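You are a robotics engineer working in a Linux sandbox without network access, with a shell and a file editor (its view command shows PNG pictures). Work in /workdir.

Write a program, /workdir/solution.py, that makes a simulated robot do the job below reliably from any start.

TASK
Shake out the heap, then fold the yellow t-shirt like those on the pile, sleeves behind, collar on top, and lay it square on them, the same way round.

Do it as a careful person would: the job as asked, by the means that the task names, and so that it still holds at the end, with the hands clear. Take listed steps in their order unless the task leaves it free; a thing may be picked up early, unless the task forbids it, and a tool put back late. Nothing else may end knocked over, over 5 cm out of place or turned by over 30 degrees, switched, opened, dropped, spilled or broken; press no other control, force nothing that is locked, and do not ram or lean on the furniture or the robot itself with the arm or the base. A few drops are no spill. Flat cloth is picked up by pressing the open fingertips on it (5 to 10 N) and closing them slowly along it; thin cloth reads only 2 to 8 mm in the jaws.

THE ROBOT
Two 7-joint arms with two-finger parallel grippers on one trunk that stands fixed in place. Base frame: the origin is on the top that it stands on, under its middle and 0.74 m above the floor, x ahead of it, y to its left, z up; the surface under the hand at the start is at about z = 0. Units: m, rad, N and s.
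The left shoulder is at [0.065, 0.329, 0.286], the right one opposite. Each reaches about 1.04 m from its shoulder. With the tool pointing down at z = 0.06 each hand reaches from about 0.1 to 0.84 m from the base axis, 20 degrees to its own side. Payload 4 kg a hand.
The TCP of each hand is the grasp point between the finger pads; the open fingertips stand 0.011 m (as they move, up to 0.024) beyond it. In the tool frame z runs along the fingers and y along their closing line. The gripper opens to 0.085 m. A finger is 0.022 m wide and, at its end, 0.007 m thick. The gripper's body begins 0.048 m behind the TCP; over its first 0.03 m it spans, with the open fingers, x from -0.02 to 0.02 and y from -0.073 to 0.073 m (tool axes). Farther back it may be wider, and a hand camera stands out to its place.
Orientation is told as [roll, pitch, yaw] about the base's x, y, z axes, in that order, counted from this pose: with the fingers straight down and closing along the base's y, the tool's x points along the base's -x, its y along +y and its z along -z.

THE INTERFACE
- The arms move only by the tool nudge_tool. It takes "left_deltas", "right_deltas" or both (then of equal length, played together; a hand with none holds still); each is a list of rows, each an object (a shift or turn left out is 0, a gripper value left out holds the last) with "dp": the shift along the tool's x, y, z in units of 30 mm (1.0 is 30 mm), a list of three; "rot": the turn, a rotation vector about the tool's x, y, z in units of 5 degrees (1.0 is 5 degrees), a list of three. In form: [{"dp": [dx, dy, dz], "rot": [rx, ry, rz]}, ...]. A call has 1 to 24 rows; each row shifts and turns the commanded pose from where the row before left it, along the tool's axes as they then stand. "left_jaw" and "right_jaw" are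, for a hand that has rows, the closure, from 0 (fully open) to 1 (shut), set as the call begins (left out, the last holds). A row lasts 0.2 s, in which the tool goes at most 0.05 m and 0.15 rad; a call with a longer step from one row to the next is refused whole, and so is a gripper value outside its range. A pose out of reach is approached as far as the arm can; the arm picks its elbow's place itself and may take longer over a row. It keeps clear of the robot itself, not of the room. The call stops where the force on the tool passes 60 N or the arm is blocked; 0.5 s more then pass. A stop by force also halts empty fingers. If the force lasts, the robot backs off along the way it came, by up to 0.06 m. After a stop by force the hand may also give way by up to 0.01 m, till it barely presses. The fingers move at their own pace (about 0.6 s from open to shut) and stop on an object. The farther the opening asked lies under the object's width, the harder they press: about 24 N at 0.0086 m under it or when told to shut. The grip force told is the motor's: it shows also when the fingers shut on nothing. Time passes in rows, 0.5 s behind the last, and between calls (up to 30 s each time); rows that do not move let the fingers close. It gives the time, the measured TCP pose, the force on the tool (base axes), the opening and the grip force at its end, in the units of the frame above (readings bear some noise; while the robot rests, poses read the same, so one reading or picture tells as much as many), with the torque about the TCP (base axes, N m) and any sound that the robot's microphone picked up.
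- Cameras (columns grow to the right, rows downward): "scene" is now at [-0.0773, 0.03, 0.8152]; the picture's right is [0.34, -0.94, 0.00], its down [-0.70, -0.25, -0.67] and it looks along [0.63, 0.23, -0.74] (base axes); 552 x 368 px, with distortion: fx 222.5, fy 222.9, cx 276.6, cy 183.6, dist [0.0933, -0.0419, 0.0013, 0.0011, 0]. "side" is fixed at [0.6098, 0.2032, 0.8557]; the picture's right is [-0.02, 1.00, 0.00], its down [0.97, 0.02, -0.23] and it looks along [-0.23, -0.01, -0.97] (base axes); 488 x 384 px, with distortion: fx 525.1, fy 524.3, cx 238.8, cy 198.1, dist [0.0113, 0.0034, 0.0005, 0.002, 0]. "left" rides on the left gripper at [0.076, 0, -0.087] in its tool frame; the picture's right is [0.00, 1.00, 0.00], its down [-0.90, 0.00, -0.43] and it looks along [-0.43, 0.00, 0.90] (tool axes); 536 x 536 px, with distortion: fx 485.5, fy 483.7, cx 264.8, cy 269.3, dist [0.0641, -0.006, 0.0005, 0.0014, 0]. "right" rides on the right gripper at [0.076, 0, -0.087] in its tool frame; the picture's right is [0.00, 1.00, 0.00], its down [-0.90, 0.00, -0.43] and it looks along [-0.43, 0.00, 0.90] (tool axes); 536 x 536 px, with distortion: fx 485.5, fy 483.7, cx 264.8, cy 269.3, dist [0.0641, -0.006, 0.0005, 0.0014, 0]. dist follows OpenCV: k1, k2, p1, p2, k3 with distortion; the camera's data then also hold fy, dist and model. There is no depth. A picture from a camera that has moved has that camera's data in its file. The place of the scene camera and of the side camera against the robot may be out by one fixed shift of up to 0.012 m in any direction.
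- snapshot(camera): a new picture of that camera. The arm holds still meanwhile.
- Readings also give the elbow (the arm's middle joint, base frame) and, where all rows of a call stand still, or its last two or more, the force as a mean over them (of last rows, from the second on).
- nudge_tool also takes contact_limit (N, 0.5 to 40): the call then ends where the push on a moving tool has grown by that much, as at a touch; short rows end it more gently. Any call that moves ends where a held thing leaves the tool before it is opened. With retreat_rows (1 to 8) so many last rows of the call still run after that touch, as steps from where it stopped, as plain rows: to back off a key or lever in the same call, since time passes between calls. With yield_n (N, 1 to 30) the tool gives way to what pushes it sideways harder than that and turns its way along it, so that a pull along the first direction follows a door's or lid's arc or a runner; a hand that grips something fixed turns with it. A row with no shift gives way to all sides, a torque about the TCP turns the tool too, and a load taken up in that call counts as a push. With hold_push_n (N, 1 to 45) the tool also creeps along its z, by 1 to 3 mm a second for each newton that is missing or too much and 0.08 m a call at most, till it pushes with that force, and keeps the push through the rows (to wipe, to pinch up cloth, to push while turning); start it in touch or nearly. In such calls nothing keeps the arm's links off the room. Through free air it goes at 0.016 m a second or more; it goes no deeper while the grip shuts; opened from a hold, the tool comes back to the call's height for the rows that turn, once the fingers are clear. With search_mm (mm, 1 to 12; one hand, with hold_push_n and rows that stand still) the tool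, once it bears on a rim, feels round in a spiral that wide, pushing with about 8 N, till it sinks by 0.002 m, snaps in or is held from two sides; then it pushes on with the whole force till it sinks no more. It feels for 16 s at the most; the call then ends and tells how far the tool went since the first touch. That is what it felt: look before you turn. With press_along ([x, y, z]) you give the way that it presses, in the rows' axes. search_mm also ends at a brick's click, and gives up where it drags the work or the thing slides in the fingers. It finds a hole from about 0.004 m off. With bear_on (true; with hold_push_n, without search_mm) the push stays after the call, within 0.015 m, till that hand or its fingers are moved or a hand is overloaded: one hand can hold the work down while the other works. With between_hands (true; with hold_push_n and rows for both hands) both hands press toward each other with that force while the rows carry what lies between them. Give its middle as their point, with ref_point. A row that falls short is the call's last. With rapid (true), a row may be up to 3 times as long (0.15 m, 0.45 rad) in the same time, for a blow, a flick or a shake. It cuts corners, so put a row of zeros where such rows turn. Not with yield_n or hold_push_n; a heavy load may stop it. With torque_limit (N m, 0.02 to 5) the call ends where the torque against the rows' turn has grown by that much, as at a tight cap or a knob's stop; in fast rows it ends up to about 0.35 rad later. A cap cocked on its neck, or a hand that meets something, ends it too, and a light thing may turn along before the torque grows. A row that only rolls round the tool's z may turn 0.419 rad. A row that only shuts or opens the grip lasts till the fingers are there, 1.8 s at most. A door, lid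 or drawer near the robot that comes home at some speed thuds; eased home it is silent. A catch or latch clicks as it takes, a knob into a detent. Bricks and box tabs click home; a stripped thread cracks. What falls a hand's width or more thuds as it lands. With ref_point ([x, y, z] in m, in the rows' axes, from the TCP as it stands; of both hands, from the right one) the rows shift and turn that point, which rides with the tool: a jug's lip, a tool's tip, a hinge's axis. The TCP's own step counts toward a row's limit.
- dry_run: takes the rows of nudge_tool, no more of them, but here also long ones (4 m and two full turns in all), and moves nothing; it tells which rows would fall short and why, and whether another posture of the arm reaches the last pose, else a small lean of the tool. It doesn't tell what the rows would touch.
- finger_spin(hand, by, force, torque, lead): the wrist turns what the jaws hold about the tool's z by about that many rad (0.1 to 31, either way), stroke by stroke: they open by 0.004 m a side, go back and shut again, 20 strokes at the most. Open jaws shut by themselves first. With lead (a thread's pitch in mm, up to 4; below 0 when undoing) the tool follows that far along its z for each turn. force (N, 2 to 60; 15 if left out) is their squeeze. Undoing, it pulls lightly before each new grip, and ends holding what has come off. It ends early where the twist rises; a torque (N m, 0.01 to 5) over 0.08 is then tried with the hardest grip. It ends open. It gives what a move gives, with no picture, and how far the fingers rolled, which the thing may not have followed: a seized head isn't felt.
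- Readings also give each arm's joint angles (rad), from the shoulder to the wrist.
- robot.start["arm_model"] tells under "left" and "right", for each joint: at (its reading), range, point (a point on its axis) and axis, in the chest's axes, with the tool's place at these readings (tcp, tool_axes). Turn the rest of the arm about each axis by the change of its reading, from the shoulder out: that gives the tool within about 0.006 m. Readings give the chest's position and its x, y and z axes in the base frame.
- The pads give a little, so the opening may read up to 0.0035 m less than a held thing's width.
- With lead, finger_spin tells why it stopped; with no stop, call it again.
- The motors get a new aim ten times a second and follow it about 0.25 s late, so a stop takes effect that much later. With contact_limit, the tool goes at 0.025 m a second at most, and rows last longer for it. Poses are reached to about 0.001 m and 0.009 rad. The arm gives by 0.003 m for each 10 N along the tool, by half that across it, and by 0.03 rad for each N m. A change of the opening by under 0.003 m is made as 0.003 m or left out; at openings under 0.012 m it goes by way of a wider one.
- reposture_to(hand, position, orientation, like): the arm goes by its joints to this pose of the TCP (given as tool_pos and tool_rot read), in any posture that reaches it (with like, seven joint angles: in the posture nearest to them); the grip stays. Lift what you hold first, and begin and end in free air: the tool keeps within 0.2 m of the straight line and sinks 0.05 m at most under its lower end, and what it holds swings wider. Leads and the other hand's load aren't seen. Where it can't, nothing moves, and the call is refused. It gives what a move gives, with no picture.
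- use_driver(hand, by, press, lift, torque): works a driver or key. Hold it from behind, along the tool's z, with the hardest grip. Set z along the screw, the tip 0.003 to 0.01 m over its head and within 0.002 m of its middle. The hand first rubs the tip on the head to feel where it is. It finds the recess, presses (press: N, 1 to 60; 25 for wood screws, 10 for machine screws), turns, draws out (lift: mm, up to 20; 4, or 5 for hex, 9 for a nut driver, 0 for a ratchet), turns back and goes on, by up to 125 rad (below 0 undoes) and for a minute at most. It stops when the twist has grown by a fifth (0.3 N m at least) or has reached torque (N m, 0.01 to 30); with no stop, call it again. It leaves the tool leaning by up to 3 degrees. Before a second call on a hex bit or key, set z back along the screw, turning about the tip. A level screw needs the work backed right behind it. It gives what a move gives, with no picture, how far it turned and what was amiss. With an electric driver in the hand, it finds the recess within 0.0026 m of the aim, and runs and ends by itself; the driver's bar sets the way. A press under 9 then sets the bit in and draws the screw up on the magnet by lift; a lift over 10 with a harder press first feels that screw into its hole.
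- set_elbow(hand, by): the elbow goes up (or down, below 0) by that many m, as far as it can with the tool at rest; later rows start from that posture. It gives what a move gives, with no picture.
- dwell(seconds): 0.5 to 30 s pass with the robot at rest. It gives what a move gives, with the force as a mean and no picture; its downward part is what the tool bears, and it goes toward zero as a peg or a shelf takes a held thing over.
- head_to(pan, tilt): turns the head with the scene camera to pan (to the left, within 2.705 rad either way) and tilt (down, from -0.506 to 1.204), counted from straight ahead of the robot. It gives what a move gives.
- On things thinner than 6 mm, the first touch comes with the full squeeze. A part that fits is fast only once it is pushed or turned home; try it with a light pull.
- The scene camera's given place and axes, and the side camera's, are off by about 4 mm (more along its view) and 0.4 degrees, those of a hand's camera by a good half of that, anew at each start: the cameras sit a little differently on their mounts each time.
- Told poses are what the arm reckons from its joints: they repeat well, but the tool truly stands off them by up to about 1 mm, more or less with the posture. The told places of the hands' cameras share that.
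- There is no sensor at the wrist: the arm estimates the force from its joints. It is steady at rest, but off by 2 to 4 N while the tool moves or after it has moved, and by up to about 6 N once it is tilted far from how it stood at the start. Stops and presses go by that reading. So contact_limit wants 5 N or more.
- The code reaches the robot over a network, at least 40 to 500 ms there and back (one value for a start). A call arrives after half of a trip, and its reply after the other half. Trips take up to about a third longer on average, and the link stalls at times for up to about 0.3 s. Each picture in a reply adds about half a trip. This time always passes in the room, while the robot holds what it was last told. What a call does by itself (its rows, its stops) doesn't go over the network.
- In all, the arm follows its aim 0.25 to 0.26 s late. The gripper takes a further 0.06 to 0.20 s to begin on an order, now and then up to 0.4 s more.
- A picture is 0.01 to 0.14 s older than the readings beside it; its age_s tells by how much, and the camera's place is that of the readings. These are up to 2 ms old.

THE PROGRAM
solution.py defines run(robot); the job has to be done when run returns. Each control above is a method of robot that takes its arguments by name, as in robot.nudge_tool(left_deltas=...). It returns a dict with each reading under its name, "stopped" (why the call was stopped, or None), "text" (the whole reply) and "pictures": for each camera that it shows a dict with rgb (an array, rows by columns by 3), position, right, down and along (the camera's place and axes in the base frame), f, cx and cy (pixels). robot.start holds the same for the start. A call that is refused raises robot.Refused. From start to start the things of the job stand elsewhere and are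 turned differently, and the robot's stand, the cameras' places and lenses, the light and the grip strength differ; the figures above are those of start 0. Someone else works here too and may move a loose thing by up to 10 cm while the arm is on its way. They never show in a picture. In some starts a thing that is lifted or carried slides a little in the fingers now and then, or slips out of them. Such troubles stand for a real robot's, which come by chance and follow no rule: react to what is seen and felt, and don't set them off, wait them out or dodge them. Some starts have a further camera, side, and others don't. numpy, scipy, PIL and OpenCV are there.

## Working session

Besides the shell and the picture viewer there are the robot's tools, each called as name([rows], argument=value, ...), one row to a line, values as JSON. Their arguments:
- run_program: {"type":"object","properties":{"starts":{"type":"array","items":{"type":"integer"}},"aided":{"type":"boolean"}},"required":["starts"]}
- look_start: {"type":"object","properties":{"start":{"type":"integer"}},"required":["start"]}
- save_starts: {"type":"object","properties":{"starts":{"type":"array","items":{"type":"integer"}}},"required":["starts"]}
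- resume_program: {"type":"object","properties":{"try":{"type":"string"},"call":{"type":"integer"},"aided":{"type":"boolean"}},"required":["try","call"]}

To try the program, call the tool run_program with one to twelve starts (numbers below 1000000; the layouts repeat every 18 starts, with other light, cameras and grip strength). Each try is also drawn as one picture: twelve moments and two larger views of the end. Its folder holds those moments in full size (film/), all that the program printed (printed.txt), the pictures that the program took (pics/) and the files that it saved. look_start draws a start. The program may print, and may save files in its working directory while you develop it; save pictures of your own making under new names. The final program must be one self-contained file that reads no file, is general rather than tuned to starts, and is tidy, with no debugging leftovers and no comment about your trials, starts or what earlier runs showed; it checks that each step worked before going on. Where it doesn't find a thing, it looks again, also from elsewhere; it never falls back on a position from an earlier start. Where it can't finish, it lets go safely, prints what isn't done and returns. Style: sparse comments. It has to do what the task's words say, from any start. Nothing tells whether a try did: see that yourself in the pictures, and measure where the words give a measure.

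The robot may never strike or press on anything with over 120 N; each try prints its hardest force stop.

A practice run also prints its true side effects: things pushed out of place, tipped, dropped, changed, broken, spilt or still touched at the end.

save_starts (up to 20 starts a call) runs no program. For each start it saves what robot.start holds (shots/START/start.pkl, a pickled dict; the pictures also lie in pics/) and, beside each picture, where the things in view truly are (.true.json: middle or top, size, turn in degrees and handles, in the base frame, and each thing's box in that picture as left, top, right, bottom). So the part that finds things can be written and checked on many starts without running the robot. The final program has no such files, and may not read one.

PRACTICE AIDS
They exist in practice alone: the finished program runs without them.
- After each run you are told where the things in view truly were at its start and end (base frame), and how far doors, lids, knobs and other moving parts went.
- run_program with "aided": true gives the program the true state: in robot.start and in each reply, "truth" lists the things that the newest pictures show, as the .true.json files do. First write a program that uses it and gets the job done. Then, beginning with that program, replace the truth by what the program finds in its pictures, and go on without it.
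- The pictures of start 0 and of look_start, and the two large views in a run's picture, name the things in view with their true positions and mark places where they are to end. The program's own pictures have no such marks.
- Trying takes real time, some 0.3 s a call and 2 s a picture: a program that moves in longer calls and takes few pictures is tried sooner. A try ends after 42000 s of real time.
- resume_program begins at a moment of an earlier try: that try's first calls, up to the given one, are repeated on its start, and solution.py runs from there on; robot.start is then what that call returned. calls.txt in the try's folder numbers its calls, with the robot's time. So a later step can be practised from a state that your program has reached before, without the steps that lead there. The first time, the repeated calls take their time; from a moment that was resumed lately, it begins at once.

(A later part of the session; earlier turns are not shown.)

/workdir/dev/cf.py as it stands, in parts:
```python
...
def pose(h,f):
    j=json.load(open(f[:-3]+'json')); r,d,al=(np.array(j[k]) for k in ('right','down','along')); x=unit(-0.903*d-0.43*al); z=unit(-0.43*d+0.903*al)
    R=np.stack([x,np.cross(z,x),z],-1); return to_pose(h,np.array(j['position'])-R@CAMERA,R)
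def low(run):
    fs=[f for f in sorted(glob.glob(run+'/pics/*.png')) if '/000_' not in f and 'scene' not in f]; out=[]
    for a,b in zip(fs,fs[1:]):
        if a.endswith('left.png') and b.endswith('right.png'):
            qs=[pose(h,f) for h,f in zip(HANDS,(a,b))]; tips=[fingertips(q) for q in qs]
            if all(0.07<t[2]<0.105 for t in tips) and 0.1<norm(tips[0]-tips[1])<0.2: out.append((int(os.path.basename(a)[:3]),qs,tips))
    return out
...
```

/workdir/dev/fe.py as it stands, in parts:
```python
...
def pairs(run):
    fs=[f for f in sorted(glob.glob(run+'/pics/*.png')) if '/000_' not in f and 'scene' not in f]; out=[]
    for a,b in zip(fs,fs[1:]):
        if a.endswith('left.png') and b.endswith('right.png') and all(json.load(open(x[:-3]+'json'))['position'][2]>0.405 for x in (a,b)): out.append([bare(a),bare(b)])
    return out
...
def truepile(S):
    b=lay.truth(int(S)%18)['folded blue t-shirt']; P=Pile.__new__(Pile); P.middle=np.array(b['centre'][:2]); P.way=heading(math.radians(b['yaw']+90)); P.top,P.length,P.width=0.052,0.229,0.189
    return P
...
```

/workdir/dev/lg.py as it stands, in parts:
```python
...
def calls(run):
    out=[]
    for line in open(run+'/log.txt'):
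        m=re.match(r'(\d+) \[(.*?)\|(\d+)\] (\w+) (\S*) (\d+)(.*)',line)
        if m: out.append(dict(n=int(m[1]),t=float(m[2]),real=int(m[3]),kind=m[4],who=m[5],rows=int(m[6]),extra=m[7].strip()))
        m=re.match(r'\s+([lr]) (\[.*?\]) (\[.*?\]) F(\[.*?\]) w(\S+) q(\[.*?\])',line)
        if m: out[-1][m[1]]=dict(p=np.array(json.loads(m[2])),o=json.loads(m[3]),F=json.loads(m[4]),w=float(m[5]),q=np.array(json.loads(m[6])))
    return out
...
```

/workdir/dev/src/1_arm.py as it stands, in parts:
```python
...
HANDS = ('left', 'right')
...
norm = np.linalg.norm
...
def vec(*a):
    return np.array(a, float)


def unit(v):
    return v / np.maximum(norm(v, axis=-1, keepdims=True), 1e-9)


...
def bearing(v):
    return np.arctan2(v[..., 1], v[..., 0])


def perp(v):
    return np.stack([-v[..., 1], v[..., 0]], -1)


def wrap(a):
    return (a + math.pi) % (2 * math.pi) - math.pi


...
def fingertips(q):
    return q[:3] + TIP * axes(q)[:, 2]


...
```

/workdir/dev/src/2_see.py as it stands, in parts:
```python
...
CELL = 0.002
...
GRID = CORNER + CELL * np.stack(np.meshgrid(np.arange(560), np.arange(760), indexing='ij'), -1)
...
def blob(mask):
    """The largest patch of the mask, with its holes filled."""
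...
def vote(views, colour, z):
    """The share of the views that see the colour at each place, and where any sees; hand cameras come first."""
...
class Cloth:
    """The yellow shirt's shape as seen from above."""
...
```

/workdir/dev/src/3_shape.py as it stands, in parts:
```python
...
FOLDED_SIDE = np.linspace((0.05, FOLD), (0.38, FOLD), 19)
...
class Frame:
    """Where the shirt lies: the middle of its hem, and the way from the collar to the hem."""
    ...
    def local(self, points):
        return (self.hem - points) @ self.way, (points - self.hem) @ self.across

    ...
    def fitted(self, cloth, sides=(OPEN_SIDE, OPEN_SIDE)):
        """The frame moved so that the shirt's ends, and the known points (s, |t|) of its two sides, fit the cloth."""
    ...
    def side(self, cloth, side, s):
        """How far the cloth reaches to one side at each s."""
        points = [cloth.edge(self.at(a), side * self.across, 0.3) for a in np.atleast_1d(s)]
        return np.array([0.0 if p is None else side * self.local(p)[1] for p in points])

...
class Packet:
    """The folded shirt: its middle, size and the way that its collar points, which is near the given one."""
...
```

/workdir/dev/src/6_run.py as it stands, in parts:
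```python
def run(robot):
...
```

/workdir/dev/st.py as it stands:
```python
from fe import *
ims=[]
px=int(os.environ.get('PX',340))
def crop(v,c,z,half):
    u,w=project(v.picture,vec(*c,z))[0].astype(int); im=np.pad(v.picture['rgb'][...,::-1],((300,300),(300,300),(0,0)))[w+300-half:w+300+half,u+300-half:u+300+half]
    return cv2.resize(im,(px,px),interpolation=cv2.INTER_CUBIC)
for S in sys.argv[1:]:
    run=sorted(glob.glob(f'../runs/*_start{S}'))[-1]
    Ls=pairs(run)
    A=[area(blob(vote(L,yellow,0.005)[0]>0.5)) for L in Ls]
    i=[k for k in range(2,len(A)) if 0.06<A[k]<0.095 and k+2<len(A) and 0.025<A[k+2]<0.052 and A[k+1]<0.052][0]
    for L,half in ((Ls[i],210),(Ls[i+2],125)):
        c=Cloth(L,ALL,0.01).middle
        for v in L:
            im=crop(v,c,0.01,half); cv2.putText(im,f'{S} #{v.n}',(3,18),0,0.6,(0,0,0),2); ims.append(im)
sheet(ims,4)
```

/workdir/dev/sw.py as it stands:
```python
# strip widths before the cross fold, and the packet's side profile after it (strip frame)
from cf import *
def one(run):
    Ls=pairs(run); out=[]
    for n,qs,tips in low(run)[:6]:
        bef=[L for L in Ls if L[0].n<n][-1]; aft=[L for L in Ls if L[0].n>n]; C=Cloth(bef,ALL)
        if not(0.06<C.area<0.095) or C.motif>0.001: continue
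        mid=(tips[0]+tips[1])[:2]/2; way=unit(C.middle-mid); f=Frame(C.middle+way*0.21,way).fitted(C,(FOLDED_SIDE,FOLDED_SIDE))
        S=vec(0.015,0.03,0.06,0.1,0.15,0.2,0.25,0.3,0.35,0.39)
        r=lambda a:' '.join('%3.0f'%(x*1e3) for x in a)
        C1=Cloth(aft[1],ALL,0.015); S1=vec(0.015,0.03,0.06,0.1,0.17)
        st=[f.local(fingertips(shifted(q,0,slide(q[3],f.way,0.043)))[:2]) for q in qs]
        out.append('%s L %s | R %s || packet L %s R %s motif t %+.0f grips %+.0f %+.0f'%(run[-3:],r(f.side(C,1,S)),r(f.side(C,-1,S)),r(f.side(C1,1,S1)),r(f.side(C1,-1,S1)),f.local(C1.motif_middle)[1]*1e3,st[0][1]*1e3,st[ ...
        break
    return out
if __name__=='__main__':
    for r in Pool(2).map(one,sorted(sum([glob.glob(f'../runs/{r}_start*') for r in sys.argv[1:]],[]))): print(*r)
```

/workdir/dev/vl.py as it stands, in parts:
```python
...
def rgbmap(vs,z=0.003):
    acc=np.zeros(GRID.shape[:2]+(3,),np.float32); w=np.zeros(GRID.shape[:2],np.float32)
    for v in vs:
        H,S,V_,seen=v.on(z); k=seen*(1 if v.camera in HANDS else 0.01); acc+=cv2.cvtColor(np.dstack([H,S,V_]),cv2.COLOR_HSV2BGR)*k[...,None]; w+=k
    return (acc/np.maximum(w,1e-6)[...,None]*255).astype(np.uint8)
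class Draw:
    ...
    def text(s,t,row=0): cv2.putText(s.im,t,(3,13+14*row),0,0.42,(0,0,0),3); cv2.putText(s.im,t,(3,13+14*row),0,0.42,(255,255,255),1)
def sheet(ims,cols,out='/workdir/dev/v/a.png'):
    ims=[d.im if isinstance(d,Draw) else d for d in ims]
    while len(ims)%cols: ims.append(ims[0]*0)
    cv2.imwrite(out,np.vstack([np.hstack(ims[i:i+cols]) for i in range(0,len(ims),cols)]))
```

View /workdir/dev/v/b.png

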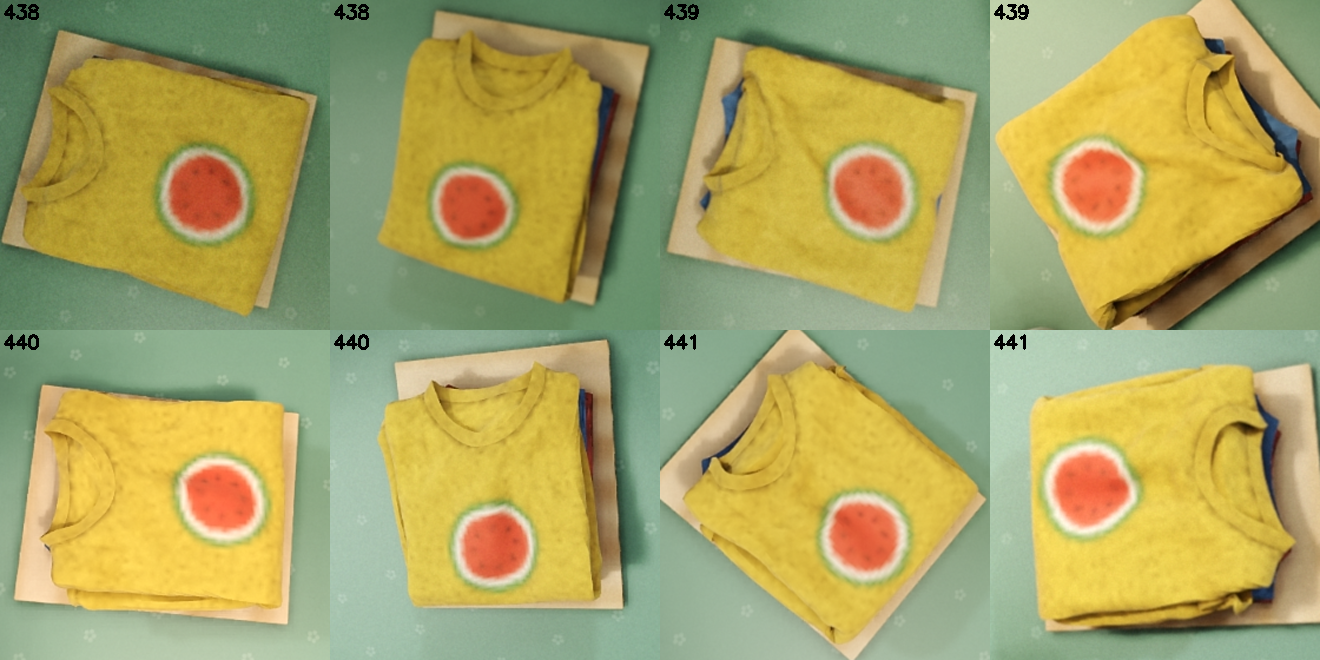

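View /workdir/dev/v/a.png

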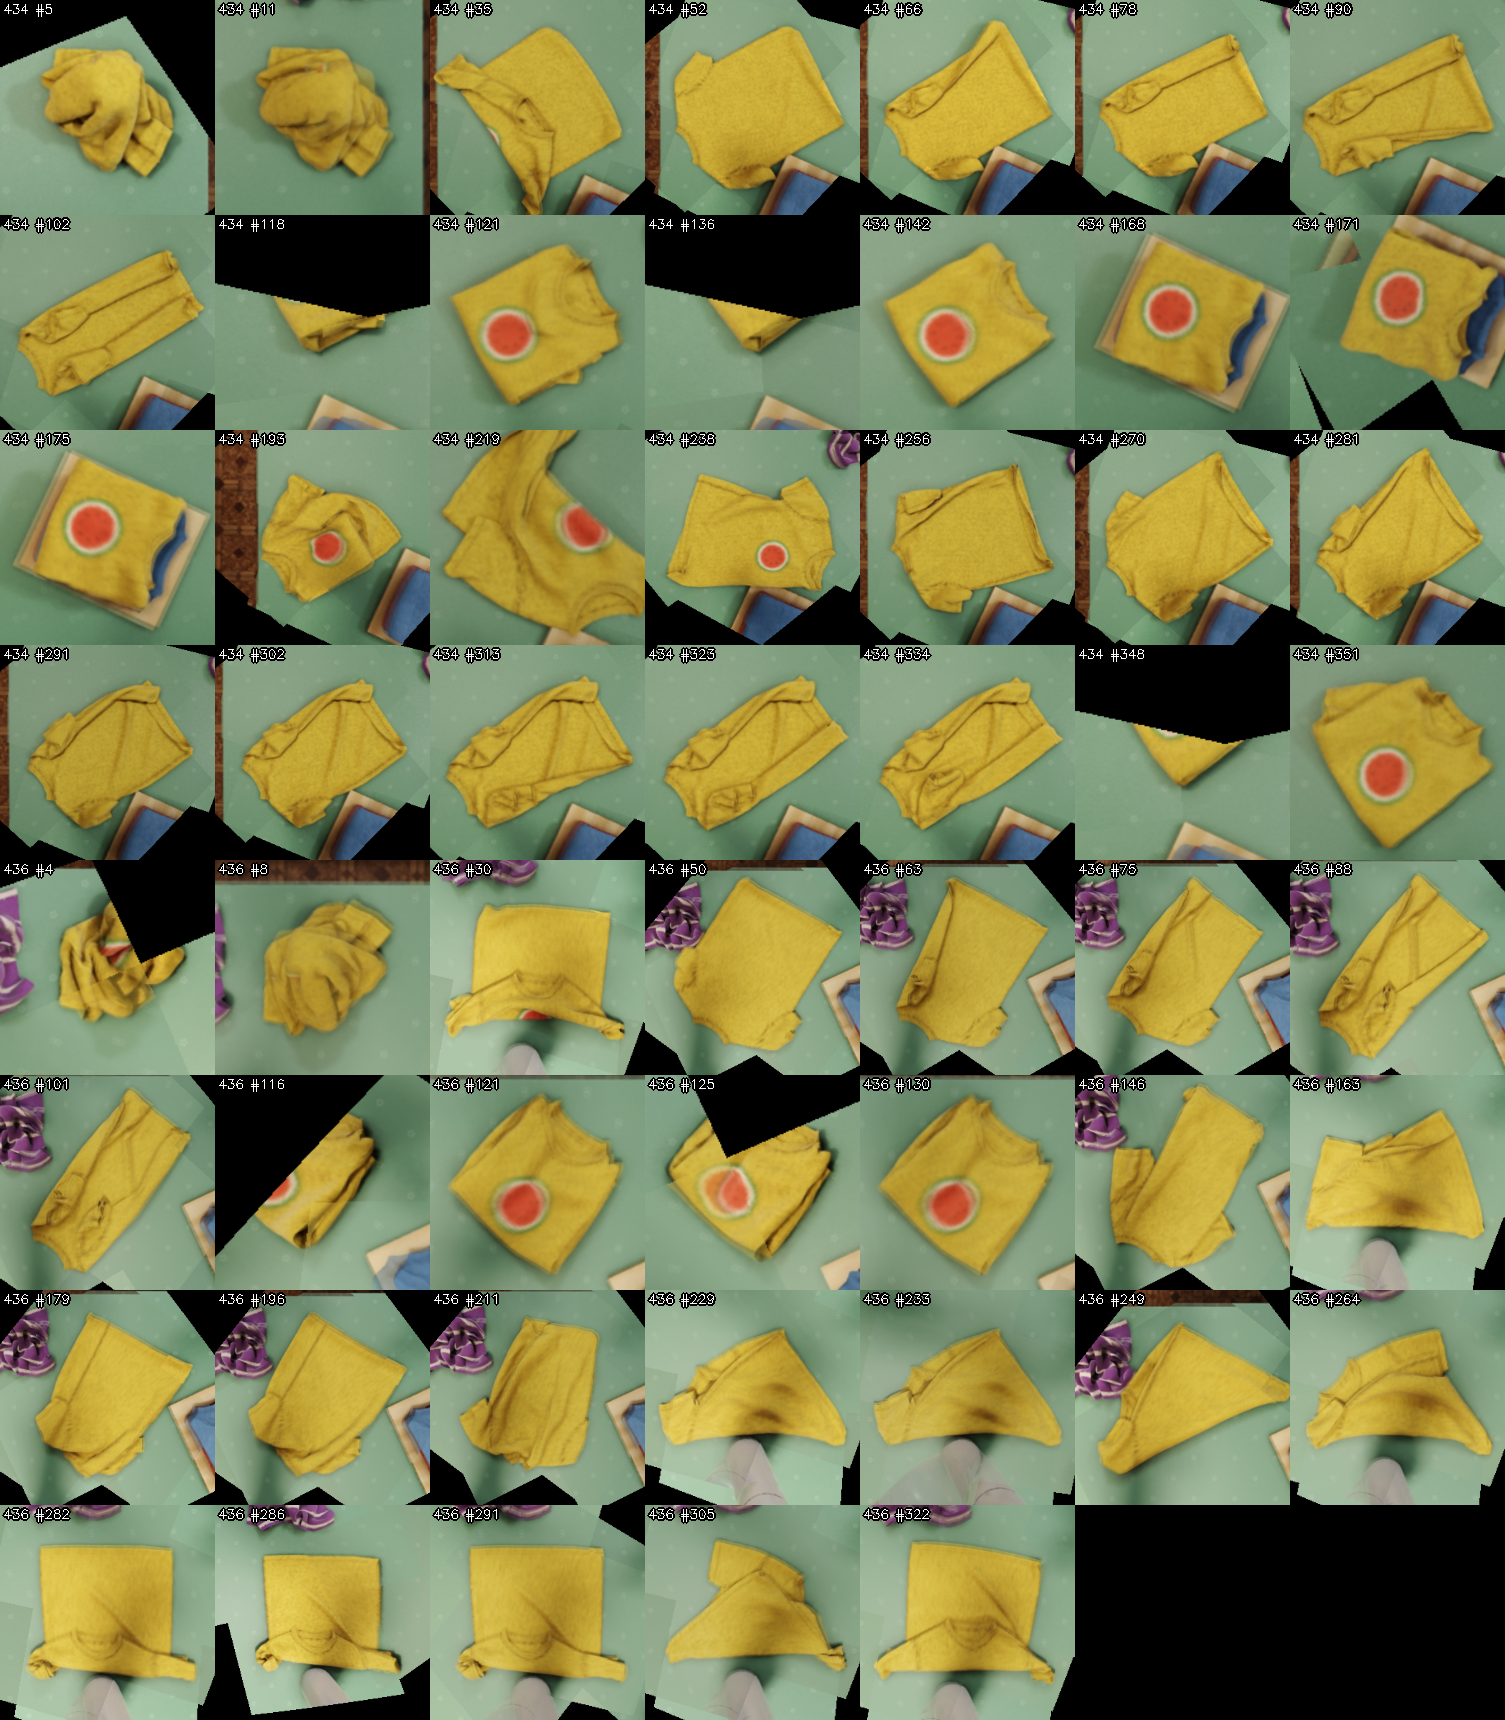

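```bash
cd /workdir/dev; python3 col.py 033 2>&1 | tail -12 | cut -c1-200; python3 rp.py 033; python3 sw.py 033; cat cl.py big.py; PX=300 python3 st.py 430 434 436
```

```text
033_start434 L0 212 hang 141 in 71 from shoulder 60 58 | L 192 dL -20 collar at -29 fold at -0 bare 34 turn +2.9
033_start430 L0 225 hang 156 in 69 from shoulder 59 58 | L 224 dL -1 collar at +1 fold at +5 bare 12 turn -1.4
033_start441 L0 216 hang 147 in 68 from shoulder 50 57 | L 214 dL -1 collar at +4 fold at -3 bare 10 turn +0.0
033_start433 L0 229 hang 166 in 63 from shoulder 45 49 | L 234 dL +5 collar at +5 fold at +10 bare 12 turn -0.6
033_start437 L0 215 hang 153 in 62 from shoulder 55 54 | L 223 dL +8 collar at +6 fold at +2 bare 6 turn +6.0
033_start438 L0 222 hang 160 in 62 from shoulder 50 46 | L 234 dL +12 collar at +10 fold at +4 bare 13 turn -1.1
033_start431 L0 217 hang 155 in 62 from shoulder 43 56 | L 225 dL +8 collar at +9 fold at -3 bare 9 turn -2.0
033_start439 L0 218 hang 159 in 59 from shoulder 47 50 | L 212 dL -6 collar at -7 fold at -1 bare 24 turn -4.9
033_start435 L0 218 hang 161 in 57 from shoulder 44 48 | L 221 dL +3 collar at +5 fold at +0 bare 4 turn -2.6
033_start432 L0 216 hang 159 in 56 from shoulder 47 50 | L 207 dL -8 collar at -8 fold at -5 bare 18 turn -4.9
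033_start440 L0 202 hang 154 in 49 from shoulder 49 42 | L 218 dL +16 collar at +4 fold at -1 bare 7 turn +3.7
430 | L s336 hem 150 rest 142 | L s 37 hem 100 rest 100 | R s355 hem 161 rest 162 | R s 48 hem  94 rest  99 || 100  96
431 | L s336 hem 152 rest 151 | L s 44 hem  88 rest  91 | R s330 hem 160 rest 150 | R s 46 hem  94 rest  99 ||  91  90
432 | L s330 hem 147 rest 147 | L s 44 hem  84 rest  90 | R s361 hem 172 rest 158 | R s 47 hem  82 rest  96 ||  84  80
433 | L s339 hem 156 rest 150 | L s 43 hem  90 rest  92 | R s348 hem 160 rest 159 | R s 44 hem  93 rest 103 ||  92  91
434 | L s339 hem 150 rest 145 | L s 38 hem  91 rest  95 | R s355 hem 163 rest 156 | R s 42 hem  94 rest 104 ||  90  92
435 | L s311 hem 154 rest 148 | L s 54 hem  93 rest  93 | R s339 hem 159 rest 154 | R s 44 hem  90 rest  96 ||  92  92
436 | L s334 hem 145 rest 133 | L s 44 hem  90 rest  96 | R s348 hem 139 rest 134 | R s 31 hem 100 rest 108 ||  98  93
437 | L s329 hem 152 rest 147 | L s 59 hem 100 rest  97 | R s344 hem 167 rest 166 | R s 54 hem  89 rest  96 ||  96  90
438 | L s348 hem 156 rest 150 | L s 42 hem  92 rest  95 | R s346 hem 141 rest 136 | R s 29 hem  91 rest 102 ||  93  88
439 | L s343 hem 151 rest 142 | L s 38 hem  92 rest  96 | R s337 hem 136 rest 131 | R s 28 hem 105 rest 106 | R s 23 hem  87 rest 102 ||  94  86
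440 | L s339 hem 153 rest 146 | L s 46 hem 107 rest 102 | L s 23 hem  93 rest  96 | R s345 hem 148 rest 135 | R s 42 hem  91 rest  97 ||  92  91
441 | L s342 hem 158 rest 154 | L s 51 hem  88 rest  88 | R s340 hem 157 rest 149 | R s 46 hem 101 rest 108 ||  97  92
430 L  98 100  99  99  99  95  91  89  89  87 | R  95  96  94  93  95  97  97  91  89  85 || packet L 100  98  99 102 103 R  91  92  92  89  90 motif t +11 grips +67 -67
431 L  88  90  92  94  94  92  89  89  89  83 | R  90  88  92  94  94  93  93  93  90  87 || packet L  88  90  94  94  94 R  84  83  88  92  90 motif t +4 grips +65 -68
432 L  82  83  84  88  90  91  90  90  87  85 | R  78  77  81  85  87  92  92  92  90  84 || packet L  86  87  88  90  93 R  81  82  82  88  89 motif t +3 grips +69 -67
433 L  91  91  92  93  93  95  95  94  92  88 | R  88  91  92  92  97  97  97  95  95  90 || packet L  95  99  98  99 104 R  86  87  88  88  90 motif t +12 grips +67 -69
434 L  86  88  91  93  95  97  97  98  96  89 | R  88  92  92  94  96  98  97  98  95  91 || packet L  94  97  98  98 103 R  87  90  90  97  90 motif t +10 grips +73 -76
435 L  88  91  91  93  93  92  90  90  93  94 | R  82  93  89  92  94  94  93  91  88  85 || packet L  88  90  91  96 104 R  89  88  89  86  82 motif t +7 grips +75 -66
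436 L  99  93  95  99 100 102  98  95  92  86 | R  92  92  93  97  97  99 100  97  94  90 || packet L  99 102 108 112 113 R  87  89  93  97  99 motif t +7 grips +65 -74
437 L  94  95  93  94  93  91  89  89  94  92 | R  90  89  88  91  93  95  92  89  89  86 || packet L  97  95  94  96  97 R  87  83  85  87  84 motif t +2 grips +72 -69
438 L  90  93  94  96  97  97  96  92  92  89 | R  85  82  92  97  97  98  94  94  92  88 || packet L  93  93  92  93  96 R  81  84  94  97 100 motif t +9 grips +70 -70
439 L  94  94  94  95  95  94  92  94  96  95 | R  82  84  90  94  99  99  99  97  95  91 || packet L  96  94  98  97  97 R  90  90  91  93  98 motif t +6 grips +76 -72
440 L  88  90  94  94  95  94  91  93  92  88 | R  88  89  92  95  96  96  95  93  90  84 || packet L  86  92  94  96  94 R  94  91  88  93  95 motif t -4 grips +70 -67
441 L  70  97  98  98  95  91  89  90  90  90 | R  92  91  92  95  97  97  94  91  86  78 || packet L  92  96  99 101  98 R  86  89  92  98  96 motif t +9 grips +74 -61
# per case: packet on table, hanging (both cameras), on pile (both cameras, close-up)
from chk import *
px=int(os.environ.get('PX',270)); ims=[]
def crop(v,c,z,half):
    u,w=project(v.picture,vec(*c,z))[0].astype(int); im=np.pad(v.picture['rgb'][...,::-1],((300,300),(300,300),(0,0)))[w+300-half:w+300+half,u+300-half:u+300+half]
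    return cv2.resize(im,(px,px),interpolation=cv2.INTER_CUBIC)
for arg in sys.argv[1:]:
    run=sorted(glob.glob(f'../runs/*_start{arg}'))[-1]; T=truepile(arg); Ls=pairs(run)
    a,b,qs,tips=[x for x in hang(run) if x[3][0][2]>0.2 and norm(x[3][0][:2]-T.middle)<0.17][0]
    n=int(os.path.basename(a)[:3]); bef=[L for L in Ls if L[0].n<n][-1]; aft=[L for L in Ls if L[0].n>n][0]
    row=[crop(bef[0],Cloth(bef,ALL,0.015).middle,0.015,125)]+[cv2.resize(bare(f).picture['rgb'][...,::-1],(px,px)) for f in (a,b)]+[crop(v,T.middle+0.06*T.way,0.06,105) for v in aft]
    cv2.putText(row[0],arg,(3,18),0,0.6,(0,0,0),2); ims+=row
sheet(ims,5)
import glob,sys,cv2,numpy as np
ims=[]
for a in sys.argv[1:]:
    run,n=a.split(':'); f=glob.glob(f'/workdir/runs/{run}*/pics/{n}_*.png')[0]; im=cv2.imread(f); cv2.putText(im,a,(2,16),0,0.6,(0,0,255),1); ims.append(im[:536,:536] if im.shape[0]>=536 else cv2.resize(im,(536,536)))
while len(ims)%3: ims.append(0*ims[0])
cv2.imwrite('/workdir/dev/v/a.png',np.vstack([np.hstack(ims[i:i+3]) for i in range(0,len(ims),3)]))
```

View /workdir/dev/v/a.png

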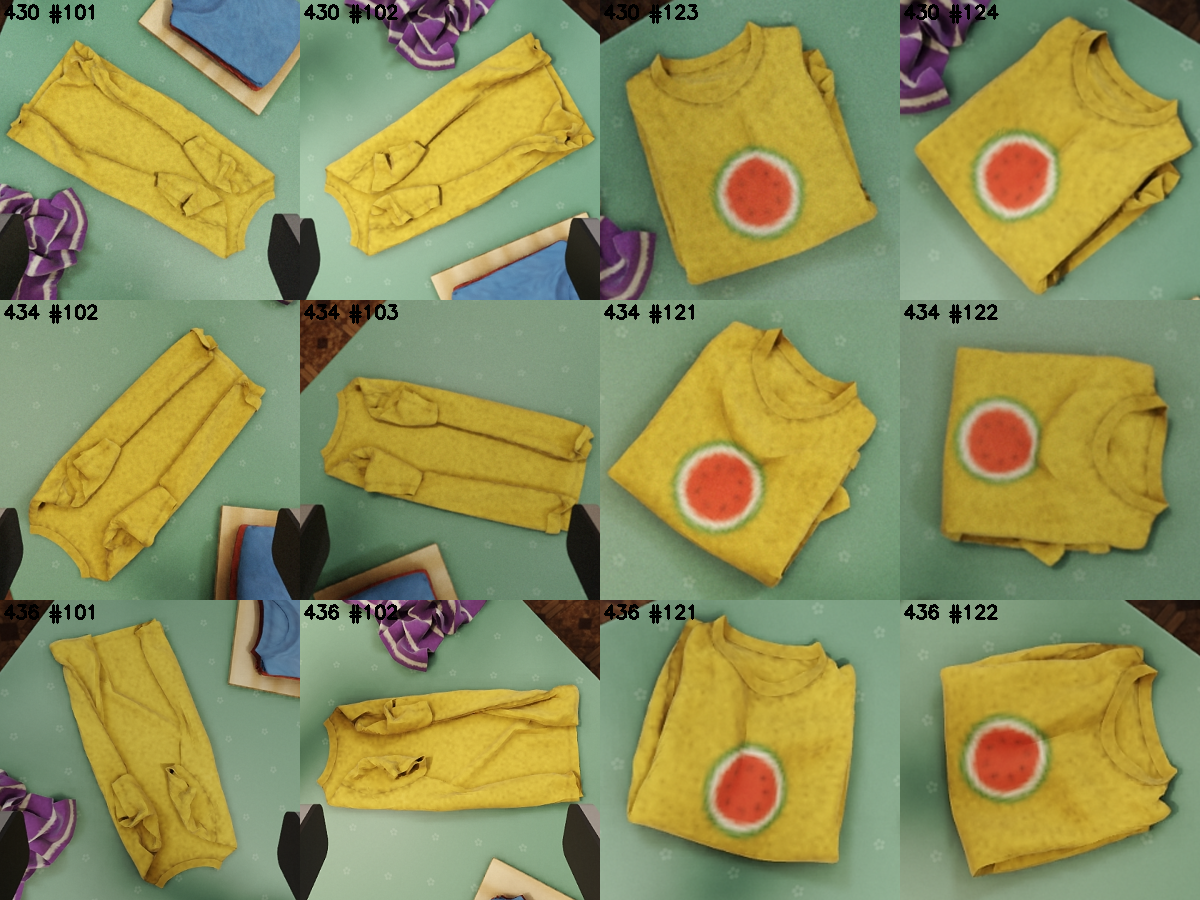

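```bash
cd /workdir/dev; cat > cr.py <<'EOF'
# the looks that follow a lift by the collar
from cf import *
px=215
def one(run):
    try: Ls=pairs(run)
    except Exception: return []
    fs=[f for f in sorted(glob.glob(run+'/pics/*.png')) if '/000_' not in f and 'scene' not in f]; out=[]
    for a,b in zip(fs,fs[1:]):
        if a.endswith('left.png') and b.endswith('right.png'):
            tips=[fingertips(pose(h,f)) for h,f in zip(HANDS,(a,b))]; n=int(os.path.basename(a)[:3])
            if all(0.12<t[2]<0.2 for t in tips) and 0.07<norm(tips[0]-tips[1])<0.15 and n>40:
                seq=[[L for L in Ls if L[0].n<n][-1]]+[L for L in Ls if L[0].n>n][:2]
                if len(seq)<3: continue
                ims=[]
                for L in seq:
                    m=blob(vote(L,yellow,0.005)[0]>0.5); c=GRID[m].mean(0); half=0.3
                    d=Draw(rgbmap(L,0.008),c,half,(px+.5)*CELL/2/half); d.text(f'{run[8:11]}/{run.split("start")[1]} #{L[0].n}'); ims.append(d.im[:px,:px])
                out.append(ims[:2])
    return out
if __name__=='__main__':
    R=sum(Pool(2).map(one,[r for r in sorted(glob.glob('../runs/0[23]*_start*')) if os.path.isdir(r+'/pics') and len(os.listdir(r+'/pics'))>10 and int(open(r+'/calls.txt').read().split('\n')[-2].split()[0])>135]),[])
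    print(len(R)); sheet(sum(R,[])[:48],8)
EOF
time python3 cr.py
```

```text
multiprocessing.pool.RemoteTraceback: 
"""
Traceback (most recent call last):
  File "/workdir/dev/cr.py", line 12, in one
    seq=[[L for L in Ls if L[0].n<n][-1]]+[L for L in Ls if L[0].n>n][:2]
         ~~~~~~~~~~~~~~~~~~~~~~~~~~~^^^^
IndexError: list index out of range
"""

The above exception was the direct cause of the following exception:

Traceback (most recent call last):
  File "/workdir/dev/cr.py", line 21, in <module>
    R=sum(Pool(2).map(one,[r for r in sorted(glob.glob('../runs/0[23]*_start*')) if os.path.isdir(r+'/pics') and len(os.listdir(r+'/pics'))>10 and int(open(r+'/calls.txt').read().split('\n')[-2].split()[0])>135]),[])
          ~~~~~~~~~~~^^^^^^^^^^^^^^^^^^^^^^^^^^^^^^^^^^^^^^^^^^^^^^^^^^^^^^^^^^^^^^^^^^^^^^^^^^^^^^^^^^^^^^^^^^^^^^^^^^^^^^^^^^^^^^^^^^^^^^^^^^^^^^^^^^^^^^^^^^^^^^^^^^^^^^^^^^^^^^^^^^^^^^^^^^^^^^^^^^^^^^^^^^^^^^^
IndexError: list index out of range

real	0m4.382s
user	0m7.149s
sys	0m1.042s
```

View /workdir/dev/v/a.png

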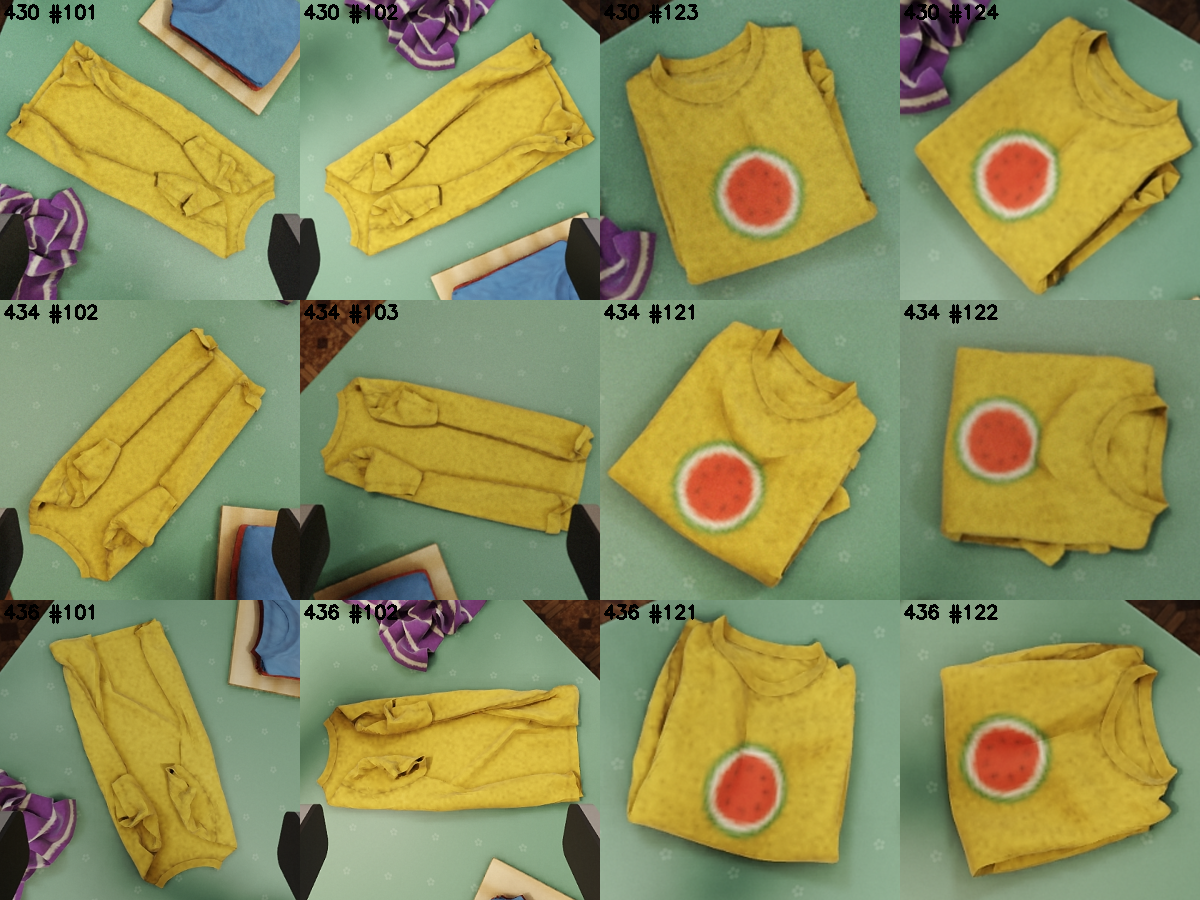

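```bash
cd /workdir/dev; sed -i 's/seq=\[\[L for L in Ls if L\[0\].n<n\]\[-1\]\]+/seq=[L for L in Ls if L[0].n<n][-1:]+/' cr.py; sed -i 's/if len(seq)<3: continue/if len(seq)<2 or seq[0][0].n>n: continue/' cr.py; time python3 cr.py
```

```text
9
real	0m4.361s
user	0m7.116s
sys	0m0.918s
```

View /workdir/dev/v/a.png

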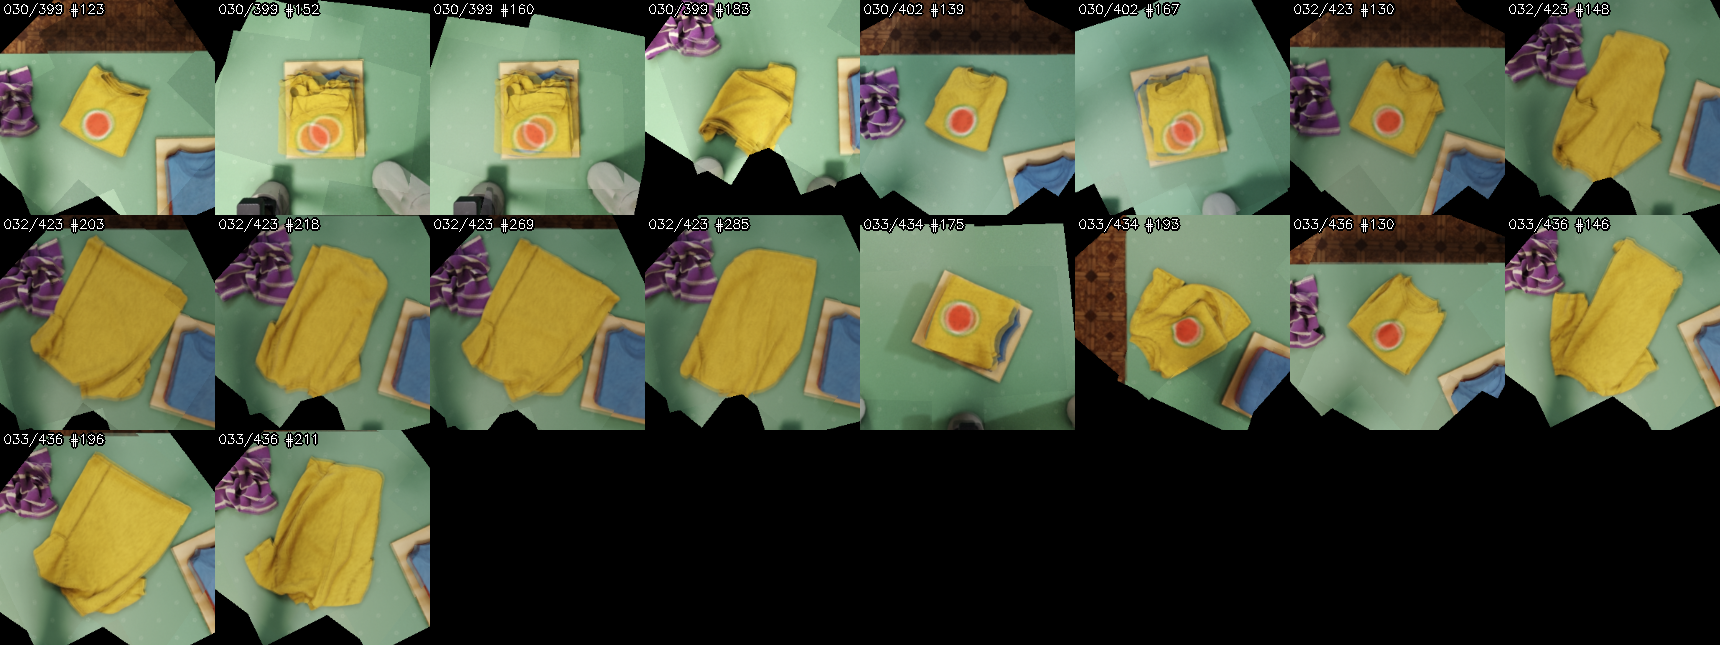

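```bash
cd /workdir/dev; cat > po.py <<'EOF'
from cf import *
def bulge(K):
    s=np.arange(-0.4,0.41,0.025)*K.length; out=[]
    for k in (1,-1):
        r=K.frame.side(K.cloth,k,s); r=np.convolve(r,np.ones(3)/3,'valid'); out.append(r.max()-np.median(r))
    return out
def one(run):
    Ls=pairs(run); S=run.split('start')[1]; T=truepile(S); txt=''; row=None
    for n,qs,tips in low(run)[:6]:
        bef=[L for L in Ls if L[0].n<n][-1]; aft=[L for L in Ls if L[0].n>n]; C=Cloth(bef,ALL)
        if not(0.06<C.area<0.095) or C.motif>0.001: continue
        mid=(tips[0]+tips[1])[:2]/2; way=unit(C.middle-mid); f=Frame(C.middle+way*0.21,way).fitted(C,(FOLDED_SIDE,FOLDED_SIDE))
        C1=Cloth(aft[1],ALL,0.015); K=Packet(C1,f.way)
        off=[math.degrees(wrap(2*(q[3]-bearing(perp(f.way))))/2) for q in qs]; ln=[q[4:]@f.across for q in qs]
        cam=[f.local(vec(*v.picture['position'])[:2])[1] for v in aft[1]]
        row=[f.local(C1.motif_middle)[1]*1e3,*off,*ln,np.mean(cam),bearing(f.way)]
        txt='%s motif %+3.0f off %+3.0f %+3.0f lean %+.2f %+.2f cam %+.2f way %+.2f | table %2.0f %2.0f w%3.0f'%(S,*row,*np.array(bulge(K))*1e3,K.width*1e3)
        for L in aft[2:6]:
            try: C2=Cloth(L,ALL,0.067)
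            except Exception: continue
            if norm(C2.middle-T.middle)<0.04 and C2.area>0.03:
                K=Packet(C2,T.way); txt+=' | pile %2.0f %2.0f w%3.0f'%(*np.array(bulge(K))*1e3,K.width*1e3); break
        break
    return txt,row
if __name__=='__main__':
    R=Pool(2).map(one,sorted(sum([glob.glob(f'../runs/{r}_start*') for r in sys.argv[1:]],[])))
    for t,_ in R: print(t)
    A=np.array([r for _,r in R if r]); print(A[:,0].mean(),A[:,0].std(),[round(np.corrcoef(A[:,0],A[:,i])[0,1],2) for i in range(1,7)])
EOF
python3 po.py 030 032 033; grep -n "class Cloth" -A42 src/2_see.py; cat x4.py src/8_log.py | head -60
```

```text
387 motif  -2 off -17  -6 lean -0.29 -0.01 cam +0.04 way -0.49 | table  6  7 w203 | pile  4  2 w201
396 motif  +4 off  -0  +0 lean -0.18 +0.09 cam +0.01 way -0.40 | table 10  2 w185 | pile  4  1 w186

398 motif  +6 off  -0 +17 lean -0.00 +0.29 cam -0.00 way -1.24 | table  7  2 w192 | pile  2  3 w194
399 motif  +4 off -17  -6 lean -0.38 -0.01 cam +0.04 way -0.50 | table  2  4 w194 | pile  1  4 w192
402 motif  -1 off  -6  +0 lean -0.10 +0.09 cam -0.00 way -0.47 | table  6  4 w183 | pile  4  1 w182
403 motif  +8 off -17  +0 lean -0.38 -0.00 cam +0.03 way -0.51 | table  1  1 w193 | pile  2  2 w196
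404 motif  +4 off -17 -11 lean -0.38 -0.29 cam +0.07 way -1.20 | table  1  7 w189 | pile  3  5 w192
407 motif  +2 off  -6  +6 lean -0.10 +0.10 cam -0.00 way -0.48 | table  3  1 w188 | pile  1  2 w189
408 motif  -1 off -11  -0 lean -0.11 +0.09 cam +0.02 way -0.46 | table  7  7 w202 | pile  9  4 w206
412 motif  +4 off -17  -0 lean -0.29 +0.01 cam -0.02 way -0.38 | table  2  1 w187 | pile  2  1 w189
413 motif  -2 off  -0 +17 lean -0.09 +0.19 cam +0.06 way -1.13 | table  3  6 w191 | pile  2  1 w193
418 motif  -2 off -11  +0 lean -0.19 +0.00 cam +0.02 way -0.52 | table  2  2 w206 | pile  3  1 w204
419 motif  -2 off -17  -6 lean -0.38 -0.01 cam +0.04 way -0.50 | table  3  1 w215 | pile  5  1 w219
420 motif  +5 off -17  -0 lean -0.12 +0.09 cam -0.00 way -0.41 | table  6  2 w190 | pile  2  4 w194
421 motif +10 off -17  +0 lean -0.44 +0.00 cam +0.03 way -0.44 | table  2  2 w186 | pile  5  3 w192
422 motif  +5 off -17  -5 lean -0.29 -0.28 cam +0.07 way -1.29 | table  1  2 w201 | pile  2  2 w201
423 motif  +2 off -17  +1 lean -0.29 +0.01 cam +0.03 way -0.48 | table  2  9 w215
424 motif  +4 off -11  -0 lean -0.11 +0.00 cam -0.00 way -0.33 | table  4  1 w188 | pile  7  1 w195
425 motif  +7 off  +0  -0 lean -0.09 +0.09 cam +0.00 way -0.47 | table  8  2 w194 | pile  3  3 w190
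426 motif  -1 off  -0  -0 lean -0.18 +0.09 cam +0.02 way -0.54 | table  1  6 w192 | pile  2  3 w195
427 motif  +3 off -17  -0 lean -0.21 +0.00 cam +0.02 way -0.50 | table  2  1 w188 | pile  5  4 w190
428 motif  +5 off -17 +17 lean -0.38 +0.54 cam +0.03 way -0.32 | table  1  4 w186 | pile  4  1 w185
429 motif  -3 off -11  -0 lean -0.12 +0.18 cam +0.00 way -0.31 | table  2  2 w193 | pile  3  1 w197
430 motif +11 off  +0  +0 lean +0.09 +0.27 cam -0.02 way -0.24 | table  1  3 w196 | pile  2 18 w213
431 motif  +4 off  -6 -17 lean -0.37 -0.29 cam +0.06 way -1.25 | table  5  1 w189 | pile  2  3 w190
432 motif  +3 off -12  +6 lean -0.11 +0.10 cam +0.01 way -0.37 | table  4  1 w184 | pile  0  4 w183
433 motif +12 off -12 +17 lean +0.06 +0.20 cam -0.01 way -0.16 | table  3  3 w194 | pile  2  1 w196
434 motif +10 off  -6  +0 lean -0.01 +0.09 cam -0.00 way -1.06 | table  3 14 w208 | pile  4  2 w195
435 motif  +7 off -18  -6 lean -0.36 -0.01 cam +0.04 way -0.50 | table  1  3 w185 | pile  3  4 w195
436 motif  +7 off  -0  -0 lean -0.10 +0.09 cam +0.02 way -0.66 | table  2  4 w214
437 motif  +2 off -11  -6 lean -0.29 +0.17 cam +0.04 way -0.56 | table  2  1 w188 | pile  3  2 w190
438 motif  +9 off -17  +0 lean -0.29 +0.00 cam -0.02 way -0.38 | table  3  6 w197 | pile  6  6 w204
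439 motif  +6 off -17  -0 lean -0.38 +0.00 cam +0.03 way -0.50 | table  4  1 w196 | pile  5  2 w198
440 motif  -4 off -17 -12 lean -0.37 -0.27 cam +0.07 way -1.22 | table  1  4 w193 | pile  1  3 w197
441 motif  +9 off -17  -0 lean -0.37 +0.00 cam +0.04 way -0.44 | table  2  3 w201 | pile  1  2 w202
3.88251779719408 4.283330670514889 [np.float64(-0.01), np.float64(0.18), np.float64(0.11), np.float64(0.13), np.float64(-0.32), np.float64(0.16)]
159:class Cloth:
160-    """The yellow shirt's shape as seen from above."""
161-
162-    def __init__(self, views, within, z=0.003):
163-        self.views, self.z = views, z
164-        share, seen = vote(views, yellow, z)
165-        mask = opened(blurred(share * within, 0.002) > 0.55, 0.002)
166-        if area(blob(mask)) < 0.012:
167-            raise Trouble('the yellow t-shirt is not in sight')
168-        motif = opened(vote(views, red, z)[0] > 0.4, 0.004) & hull(blob(mask))
169-        self.mask = blob(closed(mask | grown(motif, 0.008), 0.004) if motif.any() else mask)
170-        self.area = area(self.mask)
171-        self.motif = area(motif & self.mask)
172-        self.outline = outline(self.mask)
173-        self.middle = GRID[self.mask].mean(0)
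174-        self.motif_middle = GRID[motif].mean(0) if motif.any() else self.middle
175-        self.whole = area(grown(self.mask, 0.006) & ~seen) < 0.0004
176-
177-    def covers(self, points):
178-        return sample(self.mask, points)
179-
180-    def edge(self, start, way, length):
181-        """The last point of the cloth on a ray, or None."""
182-        points = start + np.arange(0, length, 0.001)[:, None] * way
183-        inside = np.flatnonzero(self.covers(points))
184-        return points[inside[-1]] if len(inside) else None
185-
186-    def tip(self, near, way, radius):
187-        """The point of the outline about a place that lies farthest along a way."""
188-        points = self.outline[norm(self.outline - near, axis=1) < radius]
189-        return points[np.argmax(points @ way)] if len(points) else near
190-
191-
192-def box(points, way):
193-    """Middle, length along the way and width of the points' bounding box."""
194-    along, across = points @ way, points @ perp(way)
195-    middle = (along.max() + along.min()) / 2 * way + (across.max() + across.min()) / 2 * perp(way)
196-    return middle, np.ptp(along), np.ptp(across)
197-
198-
199-def long_axis(points):
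200-    angles = np.arange(0, math.pi, 0.005)
201-    a, b = np.ptp(points @ heading(angles).T, axis=0), np.ptp(points @ perp(heading(angles)).T, axis=0)


def fr(f): return '%s %.1f'%(f.hem.round(3),math.degrees(bearing(f.way)))
Job0,run0=Job,run
class Dev(Job0):
    def note(s,*a): s.robot.note(*a)
    def lay(s,grips,gap,hover,lay,frame,line):
        s.note('lay span %.2f to'%lay.span,fr(frame)); Job0.lay(s,grips,gap,hover,lay,frame,line)
    def see_cloth(s,*a,**k):
        Job0.see_cloth(s,*a,**k); C=s.cloth
        if not s.__dict__.get('flat'):
            hem,score=find_hem(C,s.frame); s.note('cloth area %.3f motif %.0f whole %s hem %.2f'%(C.area,C.motif*1e4,C.whole,score),*((fr(hem.fitted(C)),lies_flat(C,hem.fitted(C))) if hem else ()))
    def spread(s):
        s.flat=False; Job0.spread(s); s.flat=True
    def refit(s):
        Job0.refit(s); f=s.frame; S=np.arange(0.02,0.41,0.04)
        s.note('frame',fr(f),'sides',*[(f.side(s.cloth,k,S)*1000).round().astype(int) for k in (1,-1)],'ends',*(f.ends(s.cloth,np.linspace(-.066,.066,3))*1000).round().astype(int))
    def see_pile(s):
        Job0.see_pile(s); P=s.pile; s.note('pile',P.middle.round(4),'%.1f top %.3f size %.3f %.3f'%(math.degrees(bearing(P.way)),P.top,P.length,P.width))
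    def see_packet(s,*a):
        try: Job0.see_packet(s,*a)
        finally:
            P=s.packet
            if P: s.note('packet',P.middle.round(4),'%.1f size %.3f %.3f fill %.2f motif %.0f'%(math.degrees(bearing(P.way)),P.length,P.width,s.cloth.area/P.length/P.width,s.cloth.motif*1e4),'crease %.1f'%(P.creases()*1e4),'beyond',(P.beyond(s.pile)*1000).round().astype(int).tolist() if norm(P.middle-s.pile.middle)<0.1 else '')
    def pinch(s,*a,**k):
        try: Job0.pinch(s,*a,**k)
        except Missed as e: s.note('missed',e); raise
    def misfit(s,*a):
        r=Job0.misfit(s,*a)
        if r>0.0003: s.note('misfit',a[0],'%.0f'%(r*1e4))
        return r
    def attempt(s,step,again):
        def logged(n):
            try: return step(n)
            except Missed as e: s.note('attempt missed',e); raise
        return Job0.attempt(s,logged,again)
    def put_down(s):
        import sys; s.note('TROUBLE',repr(sys.exc_info()[1])); s.view('scene'); Job0.put_down(s)
        if s.__dict__.get('again'): raise StopIteration
        s.again=True
    def fold(s):
        if s.__dict__.get('again'): s.note('FLAT AGAIN'); raise StopIteration
        Job0.fold(s)
    def stack(s):
        Job0.stack(s); s.note('DONE')
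        if REDO: raise Trouble('forced')
    def fold_in(s,side,at):
        s.note('fold_in',side,'%.3f'%at); Job0.fold_in(s,side,at)
Job=Dev; REDO=False; PATIENCE=300
def run(robot):
    try: run0(Logged(robot))
    except StopIteration: pass


# ---- dev only
import os, time
class Logged:
    def __init__(s, robot):
        s.r = robot; s.start = robot.start; s.Refused = robot.Refused; s.f = open('log.txt', 'w'); s.t0 = time.time(); s.n = 0; s.t = 0
    def note(s, *a):
```

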